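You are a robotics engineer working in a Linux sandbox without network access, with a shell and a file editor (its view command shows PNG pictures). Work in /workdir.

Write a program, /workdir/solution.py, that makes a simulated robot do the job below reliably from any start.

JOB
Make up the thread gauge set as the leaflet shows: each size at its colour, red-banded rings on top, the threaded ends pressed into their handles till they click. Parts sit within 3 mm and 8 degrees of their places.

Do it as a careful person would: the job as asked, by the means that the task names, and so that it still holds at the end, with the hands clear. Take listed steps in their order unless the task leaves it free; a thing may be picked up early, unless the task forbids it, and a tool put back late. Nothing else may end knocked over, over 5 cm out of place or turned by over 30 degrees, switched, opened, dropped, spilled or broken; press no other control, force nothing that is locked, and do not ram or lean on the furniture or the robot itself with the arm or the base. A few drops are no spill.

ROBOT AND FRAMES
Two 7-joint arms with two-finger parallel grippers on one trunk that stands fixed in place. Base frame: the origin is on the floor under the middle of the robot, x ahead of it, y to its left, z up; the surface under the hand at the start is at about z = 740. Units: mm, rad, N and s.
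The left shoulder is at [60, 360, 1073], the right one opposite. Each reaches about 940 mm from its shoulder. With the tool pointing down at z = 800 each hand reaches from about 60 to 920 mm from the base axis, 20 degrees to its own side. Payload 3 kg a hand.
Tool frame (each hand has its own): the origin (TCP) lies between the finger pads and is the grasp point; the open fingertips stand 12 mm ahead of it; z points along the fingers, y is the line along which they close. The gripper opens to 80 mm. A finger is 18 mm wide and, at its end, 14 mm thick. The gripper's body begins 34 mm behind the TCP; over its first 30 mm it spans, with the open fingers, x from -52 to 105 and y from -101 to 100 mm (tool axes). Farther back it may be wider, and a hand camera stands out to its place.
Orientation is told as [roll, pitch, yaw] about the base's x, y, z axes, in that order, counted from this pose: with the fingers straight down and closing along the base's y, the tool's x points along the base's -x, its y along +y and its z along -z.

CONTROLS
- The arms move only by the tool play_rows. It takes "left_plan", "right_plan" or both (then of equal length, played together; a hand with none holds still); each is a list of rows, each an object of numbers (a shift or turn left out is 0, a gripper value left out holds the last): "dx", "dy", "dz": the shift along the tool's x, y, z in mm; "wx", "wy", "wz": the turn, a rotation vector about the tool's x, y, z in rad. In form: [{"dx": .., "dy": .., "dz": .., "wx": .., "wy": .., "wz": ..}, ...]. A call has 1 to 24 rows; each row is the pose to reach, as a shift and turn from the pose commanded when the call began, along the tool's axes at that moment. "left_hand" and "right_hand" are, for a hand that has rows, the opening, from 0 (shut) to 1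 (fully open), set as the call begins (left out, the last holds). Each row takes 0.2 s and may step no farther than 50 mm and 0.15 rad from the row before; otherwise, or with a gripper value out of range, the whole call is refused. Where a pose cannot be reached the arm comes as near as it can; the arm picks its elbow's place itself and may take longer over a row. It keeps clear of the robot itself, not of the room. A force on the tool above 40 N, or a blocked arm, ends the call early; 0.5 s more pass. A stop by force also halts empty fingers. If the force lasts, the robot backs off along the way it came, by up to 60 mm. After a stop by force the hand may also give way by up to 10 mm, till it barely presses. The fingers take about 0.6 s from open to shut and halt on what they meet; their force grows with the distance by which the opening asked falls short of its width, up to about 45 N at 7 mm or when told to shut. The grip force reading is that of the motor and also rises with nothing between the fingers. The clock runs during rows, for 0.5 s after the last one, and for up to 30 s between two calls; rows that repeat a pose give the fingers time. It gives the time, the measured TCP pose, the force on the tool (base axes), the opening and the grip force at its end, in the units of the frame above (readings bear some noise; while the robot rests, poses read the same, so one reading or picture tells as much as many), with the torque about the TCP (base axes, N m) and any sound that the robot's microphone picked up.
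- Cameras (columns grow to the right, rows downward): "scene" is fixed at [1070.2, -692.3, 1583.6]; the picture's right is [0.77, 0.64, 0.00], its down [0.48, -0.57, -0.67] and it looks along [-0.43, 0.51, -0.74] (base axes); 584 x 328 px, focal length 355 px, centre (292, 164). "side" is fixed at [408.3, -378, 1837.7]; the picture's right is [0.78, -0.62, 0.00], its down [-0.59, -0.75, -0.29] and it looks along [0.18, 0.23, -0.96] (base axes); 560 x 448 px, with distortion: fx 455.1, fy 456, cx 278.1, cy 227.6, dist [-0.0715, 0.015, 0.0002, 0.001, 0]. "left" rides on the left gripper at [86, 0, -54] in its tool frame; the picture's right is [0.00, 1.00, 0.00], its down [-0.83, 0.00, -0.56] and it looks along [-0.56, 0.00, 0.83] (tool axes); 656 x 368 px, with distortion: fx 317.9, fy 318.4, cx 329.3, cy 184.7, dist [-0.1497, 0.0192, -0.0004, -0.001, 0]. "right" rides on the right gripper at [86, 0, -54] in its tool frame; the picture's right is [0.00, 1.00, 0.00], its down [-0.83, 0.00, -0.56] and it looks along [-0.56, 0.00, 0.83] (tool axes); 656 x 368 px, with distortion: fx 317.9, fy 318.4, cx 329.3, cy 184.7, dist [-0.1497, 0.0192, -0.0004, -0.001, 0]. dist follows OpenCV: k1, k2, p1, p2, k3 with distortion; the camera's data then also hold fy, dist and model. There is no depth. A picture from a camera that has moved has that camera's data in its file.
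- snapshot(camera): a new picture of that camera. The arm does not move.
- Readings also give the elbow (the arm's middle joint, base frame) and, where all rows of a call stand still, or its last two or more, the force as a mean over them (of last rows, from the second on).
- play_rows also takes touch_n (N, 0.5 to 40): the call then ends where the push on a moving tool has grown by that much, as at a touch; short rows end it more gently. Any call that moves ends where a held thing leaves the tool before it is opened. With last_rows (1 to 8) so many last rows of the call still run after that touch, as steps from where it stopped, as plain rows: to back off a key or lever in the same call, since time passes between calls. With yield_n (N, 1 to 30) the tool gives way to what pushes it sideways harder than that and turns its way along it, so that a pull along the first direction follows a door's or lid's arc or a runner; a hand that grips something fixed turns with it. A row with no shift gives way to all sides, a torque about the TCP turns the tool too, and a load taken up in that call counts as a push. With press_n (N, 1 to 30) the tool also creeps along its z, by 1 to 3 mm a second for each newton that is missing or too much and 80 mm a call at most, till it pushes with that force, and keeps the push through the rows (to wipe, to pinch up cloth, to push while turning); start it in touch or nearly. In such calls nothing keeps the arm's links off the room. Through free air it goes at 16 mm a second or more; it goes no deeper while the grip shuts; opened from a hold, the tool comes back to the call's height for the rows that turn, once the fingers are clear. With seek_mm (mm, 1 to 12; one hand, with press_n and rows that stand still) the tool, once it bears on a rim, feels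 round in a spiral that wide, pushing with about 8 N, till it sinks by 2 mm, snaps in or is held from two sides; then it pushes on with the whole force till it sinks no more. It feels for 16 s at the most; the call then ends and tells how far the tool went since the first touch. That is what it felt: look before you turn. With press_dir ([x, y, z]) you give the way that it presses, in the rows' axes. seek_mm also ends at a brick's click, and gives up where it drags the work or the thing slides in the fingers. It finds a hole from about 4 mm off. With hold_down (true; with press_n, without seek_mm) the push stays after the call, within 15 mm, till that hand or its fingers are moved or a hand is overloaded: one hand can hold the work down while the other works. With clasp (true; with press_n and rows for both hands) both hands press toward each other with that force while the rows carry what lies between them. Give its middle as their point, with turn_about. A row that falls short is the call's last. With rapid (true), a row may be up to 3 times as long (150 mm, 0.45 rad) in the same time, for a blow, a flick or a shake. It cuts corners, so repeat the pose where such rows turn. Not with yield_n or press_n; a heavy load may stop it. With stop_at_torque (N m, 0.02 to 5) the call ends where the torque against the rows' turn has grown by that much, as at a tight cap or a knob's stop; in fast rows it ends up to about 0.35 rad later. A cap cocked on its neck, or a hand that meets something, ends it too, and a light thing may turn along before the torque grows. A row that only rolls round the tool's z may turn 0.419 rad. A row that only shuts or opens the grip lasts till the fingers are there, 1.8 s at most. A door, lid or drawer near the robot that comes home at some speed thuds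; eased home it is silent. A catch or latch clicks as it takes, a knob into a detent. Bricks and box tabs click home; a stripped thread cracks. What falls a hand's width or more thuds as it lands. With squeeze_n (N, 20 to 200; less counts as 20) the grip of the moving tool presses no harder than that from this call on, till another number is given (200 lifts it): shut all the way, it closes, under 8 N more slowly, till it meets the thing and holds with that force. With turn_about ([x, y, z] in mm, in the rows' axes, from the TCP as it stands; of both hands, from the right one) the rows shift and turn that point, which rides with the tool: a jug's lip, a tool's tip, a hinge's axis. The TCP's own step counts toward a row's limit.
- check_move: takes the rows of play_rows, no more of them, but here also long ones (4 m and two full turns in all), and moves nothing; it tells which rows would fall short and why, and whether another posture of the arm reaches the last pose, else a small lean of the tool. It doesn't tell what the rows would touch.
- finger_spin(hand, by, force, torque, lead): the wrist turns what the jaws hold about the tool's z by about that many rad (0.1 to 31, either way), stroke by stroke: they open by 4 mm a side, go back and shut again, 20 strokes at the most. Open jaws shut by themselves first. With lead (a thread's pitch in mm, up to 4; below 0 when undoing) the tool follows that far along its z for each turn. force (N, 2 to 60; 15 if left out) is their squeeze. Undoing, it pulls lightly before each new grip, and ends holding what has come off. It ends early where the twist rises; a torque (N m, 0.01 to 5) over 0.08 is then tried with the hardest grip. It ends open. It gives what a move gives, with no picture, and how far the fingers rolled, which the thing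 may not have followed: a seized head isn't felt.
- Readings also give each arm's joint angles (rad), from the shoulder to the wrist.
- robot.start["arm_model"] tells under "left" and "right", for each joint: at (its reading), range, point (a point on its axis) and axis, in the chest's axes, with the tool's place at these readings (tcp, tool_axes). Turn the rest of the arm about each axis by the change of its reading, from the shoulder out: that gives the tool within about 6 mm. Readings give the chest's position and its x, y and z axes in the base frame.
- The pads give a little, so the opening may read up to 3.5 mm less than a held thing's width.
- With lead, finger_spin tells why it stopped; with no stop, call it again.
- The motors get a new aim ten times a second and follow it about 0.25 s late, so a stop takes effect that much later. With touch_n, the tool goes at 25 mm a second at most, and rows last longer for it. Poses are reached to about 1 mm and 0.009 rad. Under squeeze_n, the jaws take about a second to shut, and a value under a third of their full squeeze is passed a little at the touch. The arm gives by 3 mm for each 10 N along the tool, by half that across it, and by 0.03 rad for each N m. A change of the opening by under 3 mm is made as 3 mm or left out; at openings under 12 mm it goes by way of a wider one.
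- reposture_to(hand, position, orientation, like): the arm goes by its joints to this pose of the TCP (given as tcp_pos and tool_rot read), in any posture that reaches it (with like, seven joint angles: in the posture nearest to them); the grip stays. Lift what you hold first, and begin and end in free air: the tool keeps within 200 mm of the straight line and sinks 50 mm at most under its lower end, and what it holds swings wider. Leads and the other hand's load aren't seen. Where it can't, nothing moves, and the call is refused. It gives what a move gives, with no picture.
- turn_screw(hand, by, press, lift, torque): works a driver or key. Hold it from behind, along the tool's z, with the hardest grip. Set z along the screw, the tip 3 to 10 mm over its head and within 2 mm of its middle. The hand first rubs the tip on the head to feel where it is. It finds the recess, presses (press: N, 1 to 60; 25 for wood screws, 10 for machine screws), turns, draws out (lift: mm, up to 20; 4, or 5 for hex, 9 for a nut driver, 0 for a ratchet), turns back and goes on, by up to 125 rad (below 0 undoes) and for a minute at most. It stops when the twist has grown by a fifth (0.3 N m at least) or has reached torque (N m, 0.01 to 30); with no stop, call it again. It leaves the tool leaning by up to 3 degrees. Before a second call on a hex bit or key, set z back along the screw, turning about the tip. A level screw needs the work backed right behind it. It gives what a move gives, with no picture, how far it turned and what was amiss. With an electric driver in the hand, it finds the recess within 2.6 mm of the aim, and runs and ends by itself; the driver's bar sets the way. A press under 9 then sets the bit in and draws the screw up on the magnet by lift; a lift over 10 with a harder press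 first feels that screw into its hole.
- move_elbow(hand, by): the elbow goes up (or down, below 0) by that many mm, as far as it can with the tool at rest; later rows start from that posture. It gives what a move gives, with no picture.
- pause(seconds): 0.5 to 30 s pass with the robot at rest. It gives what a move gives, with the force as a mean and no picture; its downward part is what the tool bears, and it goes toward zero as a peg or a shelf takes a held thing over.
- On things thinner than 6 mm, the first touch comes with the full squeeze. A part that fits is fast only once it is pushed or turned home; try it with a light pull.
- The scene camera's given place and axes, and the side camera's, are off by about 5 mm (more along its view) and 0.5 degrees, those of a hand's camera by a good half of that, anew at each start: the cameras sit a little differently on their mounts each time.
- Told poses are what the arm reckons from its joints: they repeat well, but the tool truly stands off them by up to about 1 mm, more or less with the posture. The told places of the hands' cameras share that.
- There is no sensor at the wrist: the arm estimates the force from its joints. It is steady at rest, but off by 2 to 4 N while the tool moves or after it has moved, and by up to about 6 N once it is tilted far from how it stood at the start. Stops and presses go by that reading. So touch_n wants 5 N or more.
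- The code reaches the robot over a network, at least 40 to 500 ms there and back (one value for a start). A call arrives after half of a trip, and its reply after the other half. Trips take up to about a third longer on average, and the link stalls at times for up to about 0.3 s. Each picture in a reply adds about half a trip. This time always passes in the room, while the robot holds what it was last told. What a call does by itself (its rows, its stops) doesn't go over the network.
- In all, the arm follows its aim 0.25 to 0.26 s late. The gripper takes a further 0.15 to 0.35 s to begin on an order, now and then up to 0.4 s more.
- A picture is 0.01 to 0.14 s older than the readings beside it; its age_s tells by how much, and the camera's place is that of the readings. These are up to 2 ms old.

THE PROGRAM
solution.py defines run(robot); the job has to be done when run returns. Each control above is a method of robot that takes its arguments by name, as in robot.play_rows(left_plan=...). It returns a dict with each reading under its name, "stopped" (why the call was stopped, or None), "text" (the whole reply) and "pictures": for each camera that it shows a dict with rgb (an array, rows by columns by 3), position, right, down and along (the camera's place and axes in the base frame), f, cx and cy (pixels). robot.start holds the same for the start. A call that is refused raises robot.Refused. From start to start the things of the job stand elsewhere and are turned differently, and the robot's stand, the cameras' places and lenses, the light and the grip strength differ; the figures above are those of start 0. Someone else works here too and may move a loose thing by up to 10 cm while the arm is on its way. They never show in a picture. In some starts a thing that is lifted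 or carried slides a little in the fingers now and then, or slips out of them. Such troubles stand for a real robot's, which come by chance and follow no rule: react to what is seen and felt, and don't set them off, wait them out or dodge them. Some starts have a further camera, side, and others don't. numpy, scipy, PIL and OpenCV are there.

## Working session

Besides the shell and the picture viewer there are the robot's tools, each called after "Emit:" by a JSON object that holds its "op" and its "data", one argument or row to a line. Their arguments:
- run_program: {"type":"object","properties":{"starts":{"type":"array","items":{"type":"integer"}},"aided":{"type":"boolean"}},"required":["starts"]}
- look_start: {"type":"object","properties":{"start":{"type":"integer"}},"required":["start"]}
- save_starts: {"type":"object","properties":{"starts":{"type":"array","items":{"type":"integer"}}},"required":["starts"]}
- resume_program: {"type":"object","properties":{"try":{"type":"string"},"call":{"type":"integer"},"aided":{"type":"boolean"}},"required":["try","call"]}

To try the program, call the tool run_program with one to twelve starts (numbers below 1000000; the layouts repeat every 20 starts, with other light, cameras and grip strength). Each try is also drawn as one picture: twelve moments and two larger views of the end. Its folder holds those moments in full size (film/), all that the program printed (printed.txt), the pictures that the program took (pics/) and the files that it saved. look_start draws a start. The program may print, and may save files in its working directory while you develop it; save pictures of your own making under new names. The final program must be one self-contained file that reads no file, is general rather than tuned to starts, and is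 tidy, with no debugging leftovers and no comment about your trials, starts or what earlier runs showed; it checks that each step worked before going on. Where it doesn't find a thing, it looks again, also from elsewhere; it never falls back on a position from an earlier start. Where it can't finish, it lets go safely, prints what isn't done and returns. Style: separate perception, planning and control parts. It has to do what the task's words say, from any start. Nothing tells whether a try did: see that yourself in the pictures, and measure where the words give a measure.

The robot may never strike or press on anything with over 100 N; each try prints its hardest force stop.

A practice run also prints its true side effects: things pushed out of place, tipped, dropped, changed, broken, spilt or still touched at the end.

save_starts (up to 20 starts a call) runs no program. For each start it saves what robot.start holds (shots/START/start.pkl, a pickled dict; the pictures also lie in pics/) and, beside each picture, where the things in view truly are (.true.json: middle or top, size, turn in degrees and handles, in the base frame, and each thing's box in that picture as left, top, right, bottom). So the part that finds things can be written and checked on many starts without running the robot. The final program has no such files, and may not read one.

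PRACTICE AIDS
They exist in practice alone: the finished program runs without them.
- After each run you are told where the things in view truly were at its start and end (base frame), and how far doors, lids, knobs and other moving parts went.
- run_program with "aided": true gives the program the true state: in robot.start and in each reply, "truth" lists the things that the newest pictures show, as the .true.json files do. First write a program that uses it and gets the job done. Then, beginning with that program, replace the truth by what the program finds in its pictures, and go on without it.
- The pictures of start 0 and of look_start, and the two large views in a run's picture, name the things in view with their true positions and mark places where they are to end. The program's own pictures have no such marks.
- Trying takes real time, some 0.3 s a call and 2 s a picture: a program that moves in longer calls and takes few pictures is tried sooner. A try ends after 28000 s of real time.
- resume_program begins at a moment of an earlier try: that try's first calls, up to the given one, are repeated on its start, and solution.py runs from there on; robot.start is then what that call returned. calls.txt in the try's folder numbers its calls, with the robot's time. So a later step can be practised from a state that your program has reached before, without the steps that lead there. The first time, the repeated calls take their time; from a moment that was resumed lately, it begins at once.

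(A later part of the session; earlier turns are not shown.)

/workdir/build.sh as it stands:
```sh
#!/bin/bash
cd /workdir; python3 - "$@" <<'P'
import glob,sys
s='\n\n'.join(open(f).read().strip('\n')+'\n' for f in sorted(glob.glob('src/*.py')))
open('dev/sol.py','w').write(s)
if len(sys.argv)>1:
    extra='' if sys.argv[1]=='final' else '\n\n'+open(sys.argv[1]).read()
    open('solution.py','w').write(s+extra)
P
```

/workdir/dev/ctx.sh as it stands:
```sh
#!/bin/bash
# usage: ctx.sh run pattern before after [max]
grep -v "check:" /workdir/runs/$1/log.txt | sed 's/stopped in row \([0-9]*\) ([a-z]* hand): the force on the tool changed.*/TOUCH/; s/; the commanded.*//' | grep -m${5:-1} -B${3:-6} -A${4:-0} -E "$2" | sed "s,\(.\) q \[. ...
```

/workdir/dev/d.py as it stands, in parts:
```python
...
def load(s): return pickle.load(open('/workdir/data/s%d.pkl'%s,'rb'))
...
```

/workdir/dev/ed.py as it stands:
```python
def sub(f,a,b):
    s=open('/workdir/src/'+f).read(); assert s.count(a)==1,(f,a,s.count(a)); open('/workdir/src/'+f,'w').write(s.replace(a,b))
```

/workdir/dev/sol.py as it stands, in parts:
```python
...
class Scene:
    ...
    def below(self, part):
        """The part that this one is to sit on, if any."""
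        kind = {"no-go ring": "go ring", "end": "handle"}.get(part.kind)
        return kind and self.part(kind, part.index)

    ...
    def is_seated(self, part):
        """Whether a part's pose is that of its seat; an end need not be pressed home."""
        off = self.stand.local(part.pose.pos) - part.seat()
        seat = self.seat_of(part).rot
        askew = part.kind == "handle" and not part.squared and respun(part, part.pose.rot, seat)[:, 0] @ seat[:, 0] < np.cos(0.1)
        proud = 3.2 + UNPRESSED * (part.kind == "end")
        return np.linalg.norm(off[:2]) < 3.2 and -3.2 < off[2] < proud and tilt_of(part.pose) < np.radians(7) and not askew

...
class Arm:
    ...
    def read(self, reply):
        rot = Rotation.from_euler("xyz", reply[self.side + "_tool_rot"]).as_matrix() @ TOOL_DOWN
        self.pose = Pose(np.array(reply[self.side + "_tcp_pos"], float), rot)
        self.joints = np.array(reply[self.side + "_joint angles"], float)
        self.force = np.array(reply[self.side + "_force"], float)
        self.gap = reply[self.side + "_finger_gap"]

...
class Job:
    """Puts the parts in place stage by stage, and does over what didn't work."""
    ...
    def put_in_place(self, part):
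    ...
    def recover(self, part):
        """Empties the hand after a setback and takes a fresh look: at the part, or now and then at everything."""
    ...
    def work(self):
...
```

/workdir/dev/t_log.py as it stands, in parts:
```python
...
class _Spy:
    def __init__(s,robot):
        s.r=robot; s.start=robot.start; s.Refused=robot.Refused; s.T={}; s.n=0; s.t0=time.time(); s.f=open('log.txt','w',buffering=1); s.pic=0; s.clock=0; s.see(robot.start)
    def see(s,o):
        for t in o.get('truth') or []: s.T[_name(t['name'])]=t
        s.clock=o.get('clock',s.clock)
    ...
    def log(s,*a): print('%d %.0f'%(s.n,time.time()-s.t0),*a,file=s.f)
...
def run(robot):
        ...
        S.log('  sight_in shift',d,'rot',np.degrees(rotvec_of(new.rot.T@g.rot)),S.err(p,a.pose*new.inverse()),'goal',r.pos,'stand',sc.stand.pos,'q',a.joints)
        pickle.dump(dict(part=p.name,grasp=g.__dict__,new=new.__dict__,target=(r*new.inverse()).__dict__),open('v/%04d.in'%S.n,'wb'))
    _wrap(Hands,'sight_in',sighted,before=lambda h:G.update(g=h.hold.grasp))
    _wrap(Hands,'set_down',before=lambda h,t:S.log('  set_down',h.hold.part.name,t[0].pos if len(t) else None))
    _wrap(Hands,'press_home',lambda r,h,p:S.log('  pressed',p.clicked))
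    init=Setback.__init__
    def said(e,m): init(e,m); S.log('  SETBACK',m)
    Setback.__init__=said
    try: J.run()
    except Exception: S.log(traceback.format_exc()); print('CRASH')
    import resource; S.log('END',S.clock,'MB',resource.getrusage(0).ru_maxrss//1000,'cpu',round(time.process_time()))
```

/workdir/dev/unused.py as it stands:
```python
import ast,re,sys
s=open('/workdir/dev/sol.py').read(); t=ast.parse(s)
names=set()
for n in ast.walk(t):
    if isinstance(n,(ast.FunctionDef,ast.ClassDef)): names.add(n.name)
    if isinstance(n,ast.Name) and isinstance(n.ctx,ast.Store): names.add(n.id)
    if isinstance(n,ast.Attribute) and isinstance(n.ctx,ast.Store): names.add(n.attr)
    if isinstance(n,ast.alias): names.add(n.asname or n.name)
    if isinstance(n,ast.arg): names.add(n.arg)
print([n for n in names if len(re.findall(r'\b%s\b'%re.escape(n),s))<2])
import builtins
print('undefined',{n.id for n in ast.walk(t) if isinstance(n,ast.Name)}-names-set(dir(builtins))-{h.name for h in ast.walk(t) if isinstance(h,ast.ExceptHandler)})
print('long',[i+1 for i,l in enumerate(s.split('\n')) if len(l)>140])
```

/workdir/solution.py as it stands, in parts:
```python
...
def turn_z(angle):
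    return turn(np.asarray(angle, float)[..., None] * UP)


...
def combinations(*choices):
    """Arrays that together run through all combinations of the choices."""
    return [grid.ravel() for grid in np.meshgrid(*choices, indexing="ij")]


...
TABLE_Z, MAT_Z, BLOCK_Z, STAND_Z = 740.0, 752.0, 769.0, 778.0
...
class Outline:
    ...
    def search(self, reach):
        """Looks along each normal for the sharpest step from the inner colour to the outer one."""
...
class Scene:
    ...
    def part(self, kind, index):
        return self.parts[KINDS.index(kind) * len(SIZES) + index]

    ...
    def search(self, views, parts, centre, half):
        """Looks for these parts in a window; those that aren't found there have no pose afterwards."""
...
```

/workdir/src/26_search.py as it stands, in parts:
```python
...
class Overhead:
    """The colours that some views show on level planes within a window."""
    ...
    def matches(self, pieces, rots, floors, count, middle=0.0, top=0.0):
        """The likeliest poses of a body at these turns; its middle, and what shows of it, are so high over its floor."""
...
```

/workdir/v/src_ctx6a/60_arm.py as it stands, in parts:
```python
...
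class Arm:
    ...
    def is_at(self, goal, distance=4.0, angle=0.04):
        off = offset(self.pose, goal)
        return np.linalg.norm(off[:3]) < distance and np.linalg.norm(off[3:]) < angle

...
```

```bash
cd /workdir; python3 - <<'E'
s=open('dev/t_log.py').read()
s=s.replace("s.clock=0; s.see(robot.start)\n","s.clock=0; s.see(robot.start)\n        if 'arm_model' not in s.start: s.start={**s.start,'arm_model':pickle.load(open('/workdir/data/s0.pkl','rb'))['start']['arm_model']}\n",1)
open('dev/t_log.py','w').write(s)
t=s.replace("    try: J.run()\n","""    def work(j):
        p=next(q for q in sc.parts if q.name==ONLY)
        for q in sc.parts:
            if q.pose and q is not p and sc.is_seated(q): q.placed=True
        S.log('placed',[q.name for q in sc.parts if q.placed])
        while not p.placed and p.setbacks<4:
            try:
                if sc.below(p) and not sc.below(p).placed: j.put_in_place(sc.below(p))
                j.put_in_place(p)
            except Setback: j.recover(p)
    Job.work=work
    try: J.run()
""")
open('dev/t_only.py','w').write("ONLY='M16 go ring'\n"+t)
E
./build.sh dev/t_only.py; sed -n 48,58p runs/020_start12/calls.txt | cut -c1-160; sed -n 130,139p runs/020_start11/calls.txt | cut -c1-160; dev/ctx.sh 020_start12 INJECT 2 4;  dev/ctx.sh 020_start11 INJECT 2 4
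```

```text
48 103.9 s play_rows
49 105.3 s play_rows
50 107.5 s play_rows
51 109.3 s play_rows
52 111.3 s play_rows
53 112.7 s play_rows
54 115.8 s play_rows
55 116.1 s snapshot
56 120.9 s play_rows
57 121.2 s snapshot
58 126.8 s play_rows
130 261.3 s play_rows
131 264.8 s play_rows
132 266.4 s play_rows
133 268.5 s play_rows
134 269.9 s play_rows
135 275.8 s play_rows
136 276.1 s snapshot
137 281.0 s play_rows
138 281.4 s snapshot
139 287.6 s play_rows
47 167     l {'touch_n': 8.0} [517.9 264.1 765.3] F [0.4 0.8 1.2] g 55.1   
49 172   picked gap 44.6
50 175   INJECT [508.6 210.5 834. ]
53 179   SETBACK it slipped out of the fingers
57 186   SEEK M16 go ring err [-0.5 -0.3 -0.5] t0/180
57 186 == M16 go ring clock 120.9
59 191   review M16 go ring True [0.08, 0.11] err [-0.3 -0.6 -0.4] t0/180 seat  
128 341     r {'touch_n': 8.0} [ 468.2 -273.3  765.9] F [ 0.6 -0.1  1.4] g 69.6   
130 349   picked gap 52.1
131 353   INJECT [ 454.5 -133.3  860.1]
134 357   SETBACK it slipped out of the fingers
138 367   SEEK M20 no-go ring None
138 367 == M20 no-go ring clock 281.0
142 379   SEEK M20 no-go ring None
```

Emit:
{"op": "resume_program", "data": {
  "try": "020_start12",
  "call": 53,
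  "aided": true
}}

```text
start 12: the program ran to its end; ended at 325 s after 93 calls; force stops 0; side effects: none; picture: runs/021_start12/film.png
truly, at the start (base frame, mm): twelve millimetre go ring middle [444.0, 292.0, 759.0], turned -8.0 degrees; twelve millimetre no-go ring middle [512.0, 331.0, 757.0], turned -91.0 degrees; yellow plug gauge handle middle [605.0, 340.0, 791.0], turned -90.0 degrees; sixteen millimetre go ring middle [518.0, 265.0, 760.0], turned -90.0 degrees; sixteen millimetre no-go ring middle [432.0, 353.0, 758.0], turned -90.0 degrees; green plug gauge handle middle [613.0, 227.0, 789.0], turned 111.0 degrees; twenty millimetre go ring middle [404.0, -135.0, 761.0], turned -21.0 degrees; twenty millimetre no-go ring middle [518.0, -223.0, 758.0], turned -90.0 degrees; blue plug gauge handle middle [686.0, -282.0, 752.0], turned -146.0 degrees; twenty-four millimetre go ring middle [518.0, -135.0, 762.0], turned -90.0 degrees; twenty-four millimetre no-go ring middle [373.0, -232.0, 757.0], turned -66.0 degrees; purple plug gauge handle middle [678.0, -92.0, 754.0], turned 1.0 degrees; twelve millimetre go end middle [517.0, 422.0, 758.0], turned -174.0 degrees; sixteen millimetre go end middle [482.0, 394.0, 760.0], turned -71.0 degrees; twenty millimetre go end middle [555.0, -300.0, 775.0], turned -90.0 degrees; twenty-four millimetre go end middle [432.0, -333.0, 764.0], turned -110.0 degrees
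truly, at the end (base frame, mm): twelve millimetre go ring middle [492.0, 177.0, 785.0], turned -7.0 degrees; twelve millimetre no-go ring middle [512.0, 331.0, 757.0], turned -91.0 degrees; yellow plug gauge handle middle [605.0, 340.0, 791.0], turned -90.0 degrees; sixteen millimetre go ring middle [493.0, 114.0, 786.0], turned 109.0 degrees; sixteen millimetre no-go ring middle [432.0, 353.0, 758.0], turned -90.0 degrees; green plug gauge handle middle [613.0, 227.0, 789.0], turned 111.0 degrees; twenty millimetre go ring middle [404.0, -135.0, 761.0], turned -21.0 degrees; twenty millimetre no-go ring middle [518.0, -223.0, 758.0], turned -90.0 degrees; blue plug gauge handle middle [686.0, -282.0, 752.0], turned -146.0 degrees; twenty-four millimetre go ring middle [518.0, -135.0, 762.0], turned -90.0 degrees; twenty-four millimetre no-go ring middle [373.0, -232.0, 757.0], turned -66.0 degrees; purple plug gauge handle middle [678.0, -92.0, 754.0], turned 1.0 degrees; twelve millimetre go end middle [517.0, 422.0, 758.0], turned -174.0 degrees; sixteen millimetre go end middle [482.0, 394.0, 760.0], turned -71.0 degrees; twenty millimetre go end middle [555.0, -300.0, 775.0], turned -90.0 degrees; twenty-four millimetre go end middle [432.0, -333.0, 764.0], turned -110.0 degrees
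Not done: M20 go ring, M24 go ring, M12 no-go ring, M16 no-go ring, M20 no-go ring, M24 no-go ring, M12 handle, M16 handle, M20 handle, M24 handle, M12 end, M16 end, M20 end, M24 end.
```

```bash
cd /workdir; cut -c1-190 runs/021_start12/log.txt | sed 's/stopped in row/row/'
```

```text
21 58 SURVEY [510.   64.4  -0.1] []
21 58 placed ['M12 go ring']
21 58 == M16 go ring clock 137.5
24 81   review M16 go ring True [0.11, 0.13] err [-0.3 -0.8 -0.1] t0/180 seat  
25 83   plan M16 go ring left seat c0.7 b0 o8.5 w44.0 h6 az120
27 87   review M16 go ring True [0.11, 0.12] err [-0.1 -0.7 -0.2] t0/180 seat  
29 91     play l {'touch_n': 8.0} [509.2 255.1 766.2] F [-0.1  1.6  2.3] g 60.4   
31 96   picked gap 44.2 q [ 0.3  0.3 -0.   2.5  0.1  0.3 -0.9]
33 100   sight_in shift [ 0.7 -0.1 -0.5] rot [ 0.  -0.4 -0. ] err [-0.4 -0.3  0.4] t1/179 goal [492.3 113.3 791.1] stand [510.5  64.1  -0.2] q [ 0.5  0.3  0.   2.4 -0.   0.5 -0.5]
36 107     play l {'touch_n': 8.0} [492.  113.3 791.5] F [0.  0.9 3.3] g 44.2   
40 119   review M16 go ring False [-0.08] err [-0.5  0.   0.2] t0/180 seat [-0.   0.4  0.4] 
42 122   review M16 go ring False [-0.09] err [-0.5  0.   0.2] t0/180 seat [-0.2  0.1  0.9] 
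44 126   review M16 go ring False [-0.07] err [-0.5  0.   0.2] t0/180 seat [-0.2 -0.2  0.3] 
44 126   SETBACK it doesn't sit right
48 134   SEEK M16 go ring err [-0.3 -0.3 -0.4] t180/180
48 134 == M16 go ring clock 222.5
50 138   review M16 go ring True [0.39, 0.39] err [-0.3 -0.3 -0.4] t179/180 seat  
51 141   plan M16 go ring left ASIDE c3.3 b180 o8.5 w44.0 h-6 az-135
53 145   review M16 go ring True [0.28, 0.34] err [-0.2 -0.4 -0.1] t179/180 seat  
55 147     play l {'touch_n': 8.0} [491.5 113.4 791.8] F [-0.6  0.4  2. ] g 61.1   
57 153   picked gap 44.2 q [ 0.7  0.3 -0.2  2.4  0.1  0.4  1.2]
61 167     play r {'touch_n': 8.0} [ 500.3   -5.7 1030.1] F [-2.9  0.3 -2.6] g 79.9   
66 179   set_down M16 go ring [459. 276. 760.]
68 186     play r {'touch_n': 8.0} [458.9 276.6 765.9] F [-2.2  0.9 -0.2] g 44.2   
73 194     move r {'by': 200} [ 379.1 -469.7 1061.1] F [-1.7 -0.9 -1.2] g 79.9   
75 197   review M16 go ring True [0.58] err [ 0.3 -0.1  0. ] t0/0 seat  
76 199   plan M16 go ring left seat c0.7 b0 o8.5 w44.0 h6 az-135
78 202   review M16 go ring True [0.52, 0.55] err [ 0.3 -0.1  0.4] t0/0 seat  
80 204     play l {'touch_n': 8.0} [457.7 275.5 766.7] F [-1.  -0.6  2.6] g 61.1   
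82 209   picked gap 44.2 q [-0.3  0.3  0.4  2.7 -0.5  0.2  1.3]
84 213   sight_in shift [ 0.4 -0.  -0.3] rot [-0.  -1.3  0. ] err [-0.1 -1.9  1.4] t1/0 goal [492.  113.2 792. ] stand [510.8  63.3   0. ] q [-0.1  0.3  0.6  2.4 -0.4  0.5  1.6]
87 218     play l {'touch_n': 8.0} [492.1 113.1 792.4] F [-0.4  0.3  1.1] g 44.2   
91 225     move l {'by': 200} [500.  120.5 891.3] F [ 0.2 -0.1  0.4] g 79.9   
92 225   review M16 go ring True [0.35] err [-0.9 -0.9  0.4] t0/0 seat [ 0.4 -0.2  1.1] 
93 228 END 325.1 MB 435 cpu 46
```

View /workdir/runs/021_start12/film.png

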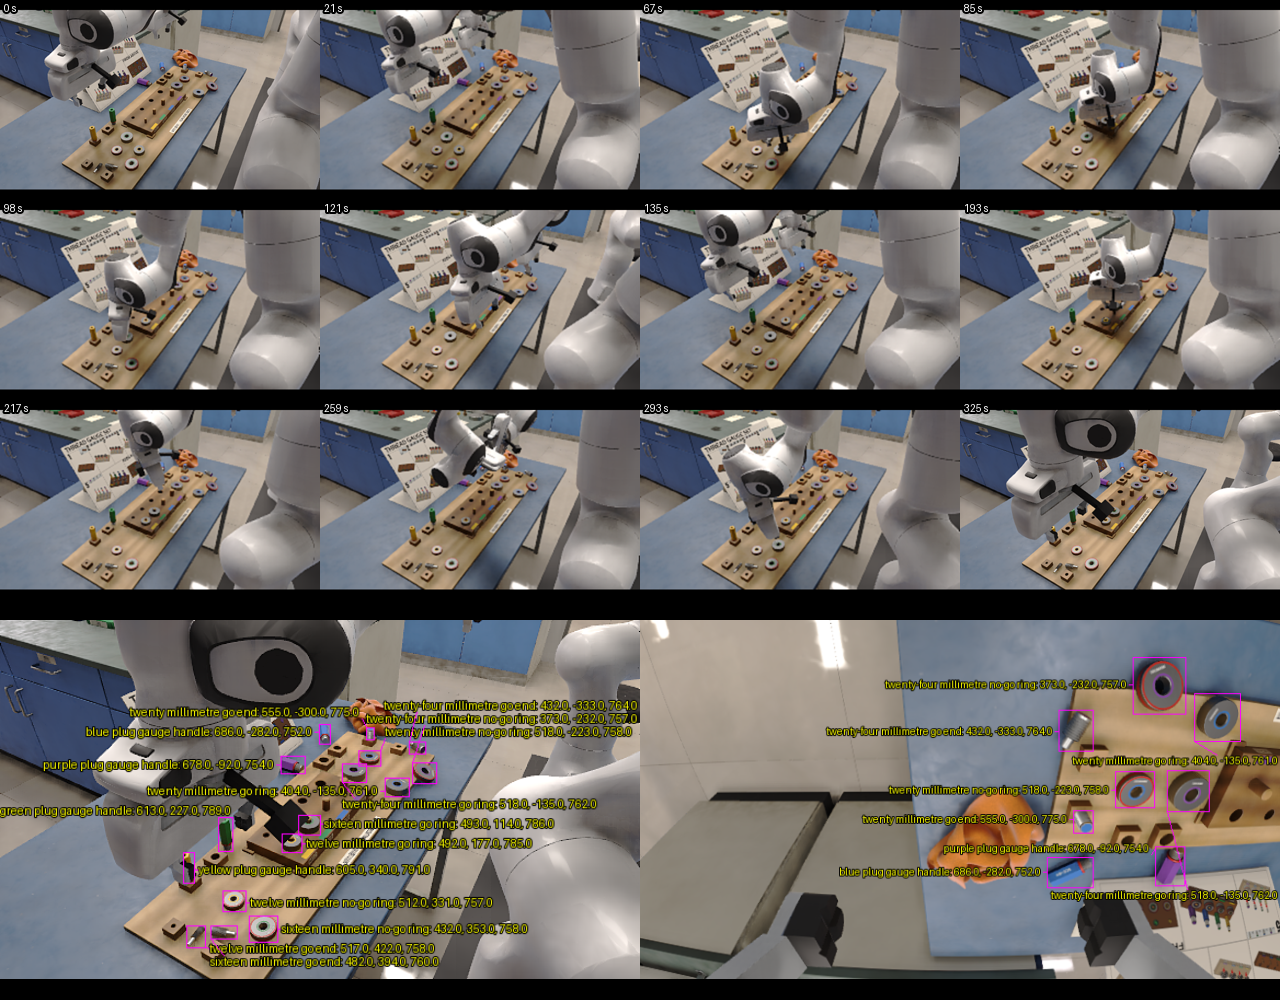

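```bash
cd /workdir; ./build.sh dev/t_log.py; grep -E "INJECT|SETBACK|^[0-9]+ [0-9]+ ==" runs/020_start11/log.txt | awk '$1>1050 && $1<1100' | cut -c1-120
```

```text
1068 3052 == M16 end clock 2479.1
1082 3088   INJECT [490.3 111.9 902.2]
1085 3093   SETBACK it slipped out of the fingers
1090 3103 == M16 end clock 2529.0
1092 3109   SETBACK there is no room to take it
1096 3118 == M16 end clock 2545.4
1098 3123   SETBACK there is no room to take it
```

Emit:
{"op": "resume_program", "data": {
  "try": "020_start11",
  "call": 1086,
  "aided": true
}}

```text
start 11: the program ran to its end; ended at 8602 s after 2531 calls; force stops 1, the hardest at 41 N; side effects: none; picture: runs/022_start11/film.png
truly, at the start (base frame, mm): twelve millimetre go ring middle [310.0, 151.0, 747.0], turned 96.0 degrees; twelve millimetre no-go ring middle [428.0, 282.0, 757.0], turned 157.0 degrees; yellow plug gauge handle middle [555.0, 290.0, 791.0], turned -90.0 degrees; sixteen millimetre go ring middle [468.0, 215.0, 760.0], turned -90.0 degrees; sixteen millimetre no-go ring middle [294.0, 252.0, 746.0], turned -16.0 degrees; green plug gauge handle middle [562.0, 132.0, 789.0], turned 114.0 degrees; twenty millimetre go ring middle [288.0, -168.0, 749.0], turned 168.0 degrees; twenty millimetre no-go ring middle [468.0, -273.0, 758.0], turned -90.0 degrees; blue plug gauge handle middle [555.0, -340.0, 764.0], turned 3.0 degrees; twenty-four millimetre go ring middle [468.0, -185.0, 762.0], turned -90.0 degrees; twenty-four millimetre no-go ring middle [350.0, -271.0, 759.0], turned -116.0 degrees; purple plug gauge handle middle [555.0, -190.0, 791.0], turned -90.0 degrees; twelve millimetre go end middle [472.0, 401.0, 758.0], turned -90.0 degrees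; sixteen millimetre go end middle [375.0, 364.0, 760.0], turned 4.0 degrees; twenty millimetre go end middle [505.0, -350.0, 775.0], turned -90.0 degrees; twenty-four millimetre go end middle [448.0, -380.0, 764.0], turned -30.0 degrees
truly, at the end (base frame, mm): twelve millimetre go ring middle [443.0, 129.0, 785.0], turned 96.0 degrees; twelve millimetre no-go ring middle [442.0, 129.0, 797.0], turned 156.0 degrees; yellow plug gauge handle middle [503.0, 128.0, 800.0], turned -90.0 degrees; sixteen millimetre go ring middle [443.0, 66.0, 786.0], turned -90.0 degrees; sixteen millimetre no-go ring middle [442.0, 66.0, 800.0], turned -16.0 degrees; green plug gauge handle middle [503.0, 66.0, 800.0], turned 90.0 degrees; twenty millimetre go ring middle [443.0, -5.0, 787.0], turned 168.0 degrees; twenty millimetre no-go ring middle [443.0, -5.0, 802.0], turned 91.0 degrees; blue plug gauge handle middle [503.0, -6.0, 800.0], turned -91.0 degrees; twenty-four millimetre go ring middle [443.0, -84.0, 788.0], turned -90.0 degrees; twenty-four millimetre no-go ring middle [443.0, -83.0, 805.0], turned -56.0 degrees; purple plug gauge handle middle [503.0, -83.0, 800.0], turned -90.0 degrees; twelve millimetre go end middle [503.0, 128.0, 842.0], turned 48.0 degrees; sixteen millimetre go end middle [503.0, 66.0, 843.0], turned 141.0 degrees; twenty millimetre go end middle [503.0, -6.0, 844.0], turned -90.0 degrees; twenty-four millimetre go end middle [503.0, -83.0, 845.0], turned 34.0 degrees
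M12 go ring: it wasn't found.
M12 go ring: it wasn't found.
M16 go ring: it wasn't found.
M16 go ring: it wasn't found.
M24 go ring: it wasn't found.
M24 go ring: it wasn't found.
M12 go ring: it wasn't found.
M12 go ring: it wasn't found.
M16 go ring: it wasn't found.
M16 go ring: it wasn't found.
M24 go ring: it wasn't found.
M24 go ring: it wasn't found.
M12 go ring: it wasn't found.
M12 go ring: it wasn't found.
M16 go ring: it wasn't found.
M16 go ring: it wasn't found.
M24 go ring: it wasn't found.
M24 go ring: it wasn't found.
M12 go ring: it wasn't found.
M12 go ring: it wasn't found.
M16 go ring: it wasn't found.
M16 go ring: it wasn't found.
M24 go ring: it wasn't found.
M24 go ring: it wasn't found.
M12 go ring: it wasn't found.
M12 go ring: it wasn't found.
M16 go ring: it wasn't found.
M16 go ring: it wasn't found.
M24 go ring: it wasn't found.
M24 go ring: it wasn't found.
M20 no-go ring: it wasn't found.
M16 end: there is no room to take it.
Not done: M12 go ring, M16 go ring, M24 go ring, M12 no-go ring, M16 no-go ring, M24 no-go ring.
```

```bash
cd /workdir; n=$(grep -n "== M20 no-go ring" runs/022_start11/log.txt | head -1 | cut -d: -f1); tail -n +$n runs/022_start11/log.txt | grep -v "check:" | sed 's/stopped in row \([0-9]*\) ([a-z]* hand): the force on the tool changed.*/TOUCH/; s/; the commanded.*//; s,\(.\) q \[.*,\1,; s, stand \[.*,,; s,play ,,' | cut -c1-150 | head -120
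```

```text
2160 7259 == M20 no-go ring clock 7737.9
2181 7326 SURVEY [460.3  14.8   0.1] [('M12 go ring', 'None'), ('M16 go ring', 'None'), ('M24 go ring', 'None'), ('M20 no-go ring', 'None'), ('M24 han
2211 7424 SURVEY [460.2  14.8   0.2] [('M12 go ring', 'None'), ('M16 go ring', 'None'), ('M24 go ring', 'None'), ('M20 no-go ring', 'None'), ('M24 han
2211 7424   SETBACK it wasn't found
2214 7445     move r {'by': 200} [494.3 -88.3 939.2] F [-4.3  1.2 -1.7] g 79.8   
2217 7449     move r {'by': 200} [497.1 -75.2 938.5] F [-1.1  0.5 -1. ] g 79.8   
2218 7451   SEEK M24 handle err [ 0.2 -0.7  0.2] t0/0
2218 7451 == M20 no-go ring clock 7878.8
2239 7517 SURVEY [460.1  14.7   0.1] [('M12 go ring', 'None'), ('M16 go ring', 'None'), ('M24 go ring', 'None'), ('M24 handle', 'None')]
2269 7617 SURVEY [460.2  14.7   0. ] [('M12 go ring', 'None'), ('M16 go ring', 'None'), ('M24 go ring', 'None'), ('M24 handle', 'None')]
2272 7640     move r {'by': 200} [ 462.7 -162.8  863.3] F [-2.6  0.  -0.5] g 79.8   
2273 7641   review M20 no-go ring True [0.36, 0.37] err [-0.1 -0.7  0.4] t180/180 seat  
2274 7643   plan M20 no-go ring right ASIDE c3.3 b180 o5.5 w52.3 h-7 az-120
2276 7645   review M20 no-go ring True [0.32, 0.35] err [-0.1 -0.7  0.1] t179/180 seat  
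2278 7648     r {'touch_n': 8.0} [ 454.9 -171.3  765.3] F [ 0.5  1.6 -0.3] g 63.7   
2280 7659   picked gap 52.1
2283 7675     l {'touch_n': 8.0} [ 499.8    7.  1030.4] F [ 0.6  2.2 -3.1] g 80.1   
2288 7688   set_down M20 no-go ring [ 428.  -237.   758.5]
2291 7701     l {'touch_n': 8.0} [ 428.6 -237.   766.6] F [0.3 2.  0.4] g 52.1   
2297 7714     move l {'by': 200} [ 380.3  470.2 1060.4] F [ 1.4 -1.3 -3.9] g 80.1   
2299 7717   review M20 no-go ring True [0.6] err [-0.2 -0.6  0.5] t0/0 seat  
2300 7718   plan M20 no-go ring right seat c0.8 b0 o8.5 w52.3 h7 az0
2303 7723   review M20 no-go ring True [0.54, 0.57] err [-0.1 -0.4  0.2] t0/0 seat  
2305 7725     r {'touch_n': 8.0} [ 429.7 -236.4  765.7] F [-1.2  1.4  2.3] g 68.9   
2307 7735   picked gap 51.8
2309 7740   sight_in shift [ 0.  -0.  -0.2] rot [ 0.2 -0.5  0. ] err [-0.6 -0.4 -0. ] t1/1 goal [442.2  -4.9 809.6]
2311 7744     r {'touch_n': 8.0} [442.2  -4.6 809.6] F [-2.5  0.9  0.1] g 51.8   
2316 7756   review M20 no-go ring True [0.38] err [ 0.2 -0.2  0.6] t1/0 seat [-0.1  0.7 -0.1] 
2316 7756 == M12 handle clock 8113.9
2319 7762     move l {'by': 200} [512.  128.4 904.4] F [-0.2  1.1 -3.9] g 80.1   
2320 7764   review M12 handle True [0.38, 0.34] err [-0.6 -0.8 -0.1] t0/0 seat [-0.8 -0.5 -0.4] yaw -89.0
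2321 7766   plan M12 handle left seat c0.9 b0 o8.5 w17.0 h28 az120
2323 7771   review M12 handle True [0.5, 0.4] err [-0.2 -0.4  0.2] t0/0 seat [-0.7 -0.   0. ] yaw -89.0
2325 7774     l {'touch_n': 8.0} [501.8 128.2 829.1] F [ 0.6  0.3 -1.8] g 33.9   
2327 7788   picked gap 17.1
2329 7791   sight_in shift [ 0.1  0.  -0.6] rot [ 0.  -1.5 -0.1] err [-0.3  0.6 -0.1] t1/0 goal [503.3 127.5 828.7]
2332 7797     l {'touch_n': 8.0} [503.3 126.7 829.2] F [ 0.2  0.7 -1.5] g 17.1   
2336 7810   review M12 handle True [0.35] err [-0.1 -0.4  0.2] t0/0 seat [-0.4 -0.2 -0.3] yaw -90.0
2336 7810 == M16 handle clock 8156.0
2338 7815   review M16 handle True [0.15, 0.18] err [-0.2 -1.3 -0.3] t2/0 seat [ 0.4 -0.8 -0.3] yaw 90.0
2339 7817   plan M16 handle left seat c0.9 b0 o8.5 w21.0 h28 az120
2341 7822   review M16 handle True [0.33, 0.28] err [-0.1 -1.  -0.4] t1/0 seat [ 0.3 -0.6 -0.9] yaw 90.0
2343 7826     l {'touch_n': 8.0} [502.4  65.  828.4] F [ 1.2 -1.3 -2.2] g 38.5   
2345 7838   picked gap 21.0
2347 7841   sight_in shift [ 0.4 -0.1 -1.3] rot [ 0.2  0.  -0.1] err [-0.2 -0.1  0. ] t0/1 goal [502.6  65.2 828.5]
2350 7848     l {'touch_n': 8.0} [502.5  65.3 828.6] F [ 1.   2.  -3.9] g 21.0   
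2354 7858   review M16 handle True [0.14] err [0.3 0.  0.2] t0/0 seat [-0.   0.4 -0. ] yaw 90.0
2354 7858 == M20 handle clock 8191.9
2357 7866   review M20 handle True [0.3, 0.36] err [-0.2 -0.9 -0.5] t1/0 seat [ 0.5 -0.7 -0.7] yaw -91.0
2359 7870   review M20 handle True [0.33, 0.37] err [-0.5 -0.8 -0.3] t1/0 seat [ 0.2 -0.9 -0.7] yaw -91.0
2359 7870 == M24 handle clock 8206.1
2363 7881   SEEK M24 handle err [-0.1 -0.9  0.3] t0/0
2365 7886   review M24 handle True [0.34, 0.23] err [ 0.4 -0.4 -0.2] t0/0 seat [-0.2  0.8 -0.9] yaw -90.0
2367 7891   review M24 handle True [0.13, 0.18] err [ 0.1 -0.5  0.1] t0/0 seat [-0.5  0.6 -0.5] yaw -90.0
2367 7891 == M16 end clock 8227.8
2370 7898   review M16 end True [0.36, 0.24] err [-0.5  0.2  0. ] t90/90 seat  
2370 7900   SETBACK there is no room to take it
2370 7900   MAKE ROOM
2372 7905   review M12 handle True [0.37] err [-0.  -0.7 -0.6] t0/0 seat [-0.4  0.1 -0.6] yaw -90.0
2373 7907   plan M12 handle left ASIDE c3.4 b0 o8.5 w17.0 h28 az59
2375 7913   review M12 handle True [0.54, 0.61] err [-0.1 -0.7 -0.3] t0/0 seat [ 0.1 -0.4 -1. ] yaw -90.0
2377 7916     l {'touch_n': 8.0} [501.5 128.9 828.3] F [ 0.2 -1.2 -3. ] g 34.6   
2379 7922   picked gap 17.1
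2379 7923   set_down M12 handle [441.  263.  789.5]
2381 7930     l {'touch_n': 8.0} [441.4 262.2 817.7] F [-0.3  1.2 -3.2] g 17.1   
2385 7946   review M16 end True [0.4, 0.24] err [-0.6  0.2  0. ] t90/90 seat  
2386 7948   plan M16 end left ASIDE c12.8 b180 o8.5 w41.0 h0 az98
2388 7953   review M16 end True [0.24, 0.21] err [-0.4  0.1  0. ] t90/90 seat  
2390 7960     l {'touch_n': 8.0} [464.3 103.1 790.6] F [ 2.   0.  -2.8] g 57.7   
2392 7984   picked gap 40.2
2392 7984   set_down M16 end [388. 307. 760.]
2394 7991     l {'touch_n': 8.0} [388.  310.  764.9] F [ 0.1  0.3 -2. ] g 40.2   
2400 8004   SEEK M16 end err [-0.5  0.1  0. ] t90/90
2400 8004 == M12 handle clock 8313.4
2402 8008   review M12 handle True [0.3] err [-0.1 -0.3  0.5] t1/0 seat  yaw -91.0
2404 8010   plan M12 handle left seat c0.8 b0 o8.5 w17.0 h28 az-180
2406 8013   review M12 handle True [0.5, 0.44] err [0.2 0.  0.3] t1/0 seat  yaw -91.0
2408 8016     l {'touch_n': 8.0} [441.1 261.6 818.7] F [ 0.   0.  -2.2] g 34.3   
2410 8025   picked gap 17.1
2412 8029   sight_in shift [ 0.   0.  -0.4] rot [-0.  -0.7 -0. ] err [ 0.  -0.4  0.2] t1/0 goal [502.8 127.4 828.6]
2415 8037     l {'touch_n': 8.0} [503.5 127.6 840.9] F [-0.2  0.9 -3.7] g 17.1 TOUCH
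2416 8047     l {'press_n': 9} [503.4 127.8 828.9] F [-4.4  5.6 10.9] g 17.1   
2421 8063   review M12 handle True [0.36] err [ 0.  -0.  -0.1] t0/0 seat [-0.2 -0.5 -0.5] yaw -90.0
2421 8063 == M24 end clock 8349.6
2424 8069   review M24 end True [0.58, 0.43] err [-0.2  0.2  0.5] t0/0 seat [-0.9  0.8  0. ] 
2426 8073   review M24 end True [0.63, 0.43] err [-0.3  0.2  0.5] t0/0 seat [-0.7  0.4 -0.1] 
2428 8080     r {'touch_n': 8.0} [502.3 -83.9 880.4] F [-0.6  2.8  2.8] g 0.0   
2429 8095     r {'press_n': 20} [503.1 -83.2 880.3] F [-4.7 -0.1 20.5] g 0.0   
2430 8108     r {'press_n': 28} [503.  -83.3 880.2] F [-4.7 -2.  28.4] g 0.0   
2431 8120     r {'touch_n': 34} [504.5 -83.4 880.4] F [-1.   1.3  5. ] g 0.0 stopped in row 7 (right hand): the force on the tool passed its limit at 
2432 8125   pressed False
2434 8129   review M24 end True [0.61, 0.44] err [-1.3 -0.7  0.5] t0/0 seat [-0.6  0.4 -0.2] 
2434 8129 == M16 end clock 8381.8
2437 8135   review M16 end True [0.48, 0.4] err [-1.  -0.1  0. ] t90/90 seat  
2439 8140   plan M16 end right seat c3.8 b75 o8.5 w16.0 h9 az-45
2442 8146   review M16 end True [0.42, 0.39] err [-0.9  0.1  0. ] t90/90 seat  
2444 8149     r {'touch_n': 8.0} [378.7 303.7 766.3] F [0.6 1.8 1.8] g 32.9   
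2446 8155   picked gap 14.3
2449 8168   sight_in shift [-0.5 -0.   0.1] rot [-0.  0.  0.] err [0.4 0.8 0.5] t0/0 goal [498.8  70.5 857.6]
2452 8194     r {'touch_n': 8.0} [498.7  71.1 862.9] F [-0.9  1.1 -1.6] g 14.0 TOUCH
2453 8202     r {'press_n': 9} [499.2  71.2 859.3] F [-2.  -0.3  9.4] g 14.3   
2459 8222   review M16 end True [0.56] err [-0.6 -0.4 -1. ] t0/1 seat [-0.4  0.   4.7] 
2461 8231     l {'touch_n': 8.0} [504.3  66.2 882.1] F [ 1.8 -0.2 -3. ] g 0.0 TOUCH
2462 8243     l {'press_n': 20} [505.1  65.6 876.5] F [-1.1  1.6 18.9] g 0.0  snap 
2463 8250   pressed True
2465 8254   review M16 end True [0.56, 0.45] err [-0.1 -0.4  0.9] t0/0 seat [0.1 0.4 0.8] 
2465 8254 == M12 end clock 8456.2
2467 8258   review M12 end True [0.4, 0.37] err [-0.7  0.1  0. ] t90/90 seat  
2468 8259   plan M12 end left seat c4.6 b82 o8.5 w12.0 h9 az-120
2470 8263   review M12 end True [0.41, 0.39] err [-0.7  0.2  0. ] t90/90 seat  
2472 8266     l {'touch_n': 8.0} [462.  401.2 765.5] F [ 1.2  1.2 -2.6] g 28.7   
2474 8280   picked gap 10.5
2476 8291   sight_in shift [-1.5  0.   0.2] rot [-0.  0. -0.] err [ 0.7  0.5 -0.1] t0/0 goal [507.2 134.7 858.2]
2479 8317     l {'touch_n': 8.0} [506.7 134.4 859.5] F [ 0.9  3.3 -1.1] g 10.5   
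2480 8329     l {'press_n': 9} [507.2 134.8 856.3] F [0.  2.5 8.2] g 10.5   
2484 8345   review M12 end True [0.5] err [ 0.4  0.2 -3.2] t0/1 seat [ 1.1 -0.   0.4] 
2486 8354     l {'touch_n': 8.0} [501.9 127.3 878.1] F [ 0.7  0.7 -1.2] g 0.0 TOUCH
2487 8372     l {'press_n': 20} [503.9 126.7 874.6] F [-0.3 -0.1 19.8] g 0.0  snap 
2488 8380   pressed True
2490 8384   review M12 end True [0.51, 0.49] err [0.1 0.2 0.3] t0/0 seat [ 0.6 -0.4 -0.2] 
```

```bash
cd /workdir; ./build.sh final; python3 dev/unused.py; awk 'length>140{print FILENAME": "FNR": "length": "$0}' src/*.py; python3 -m pyflakes solution.py 2>&1 | head
```

```text
['__mul__', '__add__']
undefined set()
long [797, 1434, 1653, 1766]
src/26_search.py: 77: 145:     found = Overhead(views, (560, 0), np.array([400, 500])).matches(pieces, turn_z(np.radians(np.arange(-48, 49, 3))), {0: True}, 1, top=STAND_Z)
src/44_grasps.py: 73: 143:     flips, pitches, spots, lifts = combinations([0, 1], np.radians([60, 75, 90, 105, 120]), np.array([3, -1]) - part.length / 2, [0.4, 1.5, 4])
src/46_planner.py: 190: 146:     pitches, yaws, farther = combinations(pitch + np.array([0, -0.15, 0.15, -0.3, -0.5]), yaw + np.array([0, -0.6, 0.6, -1.2, 1.2]), [0, 40, 100])
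src/60_arm.py: 87: 142:                 return not self.stopped and first + self.ROWS_PER_CALL >= count and all(arm.is_at(poses[-1]) for arm, poses in routes.items())
python3.13: No module named pyflakes
```

```bash
cd /workdir/dev; python3 - <<'E'
from ed import sub
sub('26_search.py','''    found = Overhead(views, (560, 0), np.array([400, 500])).matches(pieces, turn_z(np.radians(np.arange(-48, 49, 3))), {0: True}, 1, top=STAND_Z)
''','''    overhead = Overhead(views, (560, 0), np.array([400, 500]))
    found = overhead.matches(pieces, turn_z(np.radians(np.arange(-48, 49, 3))), {0: True}, 1, top=STAND_Z)
''')
sub('44_grasps.py','''    flips, pitches, spots, lifts = combinations([0, 1], np.radians([60, 75, 90, 105, 120]), np.array([3, -1]) - part.length / 2, [0.4, 1.5, 4])
''','''    flips, pitches, spots, lifts = combinations([0, 1], np.radians([60, 75, 90, 105, 120]),
                                                np.array([3, -1]) - part.length / 2, [0.4, 1.5, 4.0])
''')
sub('46_planner.py','''    pitches, yaws, farther = combinations(pitch + np.array([0, -0.15, 0.15, -0.3, -0.5]), yaw + np.array([0, -0.6, 0.6, -1.2, 1.2]), [0, 40, 100])
''','''    pitches, yaws, farther = combinations(pitch + np.array([0, -0.15, 0.15, -0.3, -0.5]),
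                                          yaw + np.array([0, -0.6, 0.6, -1.2, 1.2]), [0, 40, 100])
''')
sub('60_arm.py','''                return not self.stopped and first + self.ROWS_PER_CALL >= count and all(arm.is_at(poses[-1]) for arm, poses in routes.items())
''','''                played_out = not self.stopped and first + self.ROWS_PER_CALL >= count
                return played_out and all(arm.is_at(poses[-1]) for arm, poses in routes.items())
''')
E
cd ..; ./build.sh final; cp solution.py v/ctx7a.py; ./build.sh dev/t_log.py; cat > dev/chk.py <<'E'
# summary of a run's logs
import sys,glob,re
for d in sorted(glob.glob('/workdir/runs/%s_*'%sys.argv[1])):
    print('##',d.split('/')[-1]); name=''
    for l in open(d+'/log.txt'):
        if m:=re.search(r'== (.*) clock',l): name=m[1]
        if re.search(r'SETBACK|MAKE ROOM|END|Traceback|seek_mm|review .* False|limit at 40|left the|pressed False',l): print('  ',name,'|',re.sub(r' +',' ',l.strip())[:130])
    L=open(d+'/log.txt').read(); print('   surveys',L.count('SURVEY'),'snaps',L.count('pressed True'),'asides',L.count('set_down'))
E
```

```text
(no output)
```

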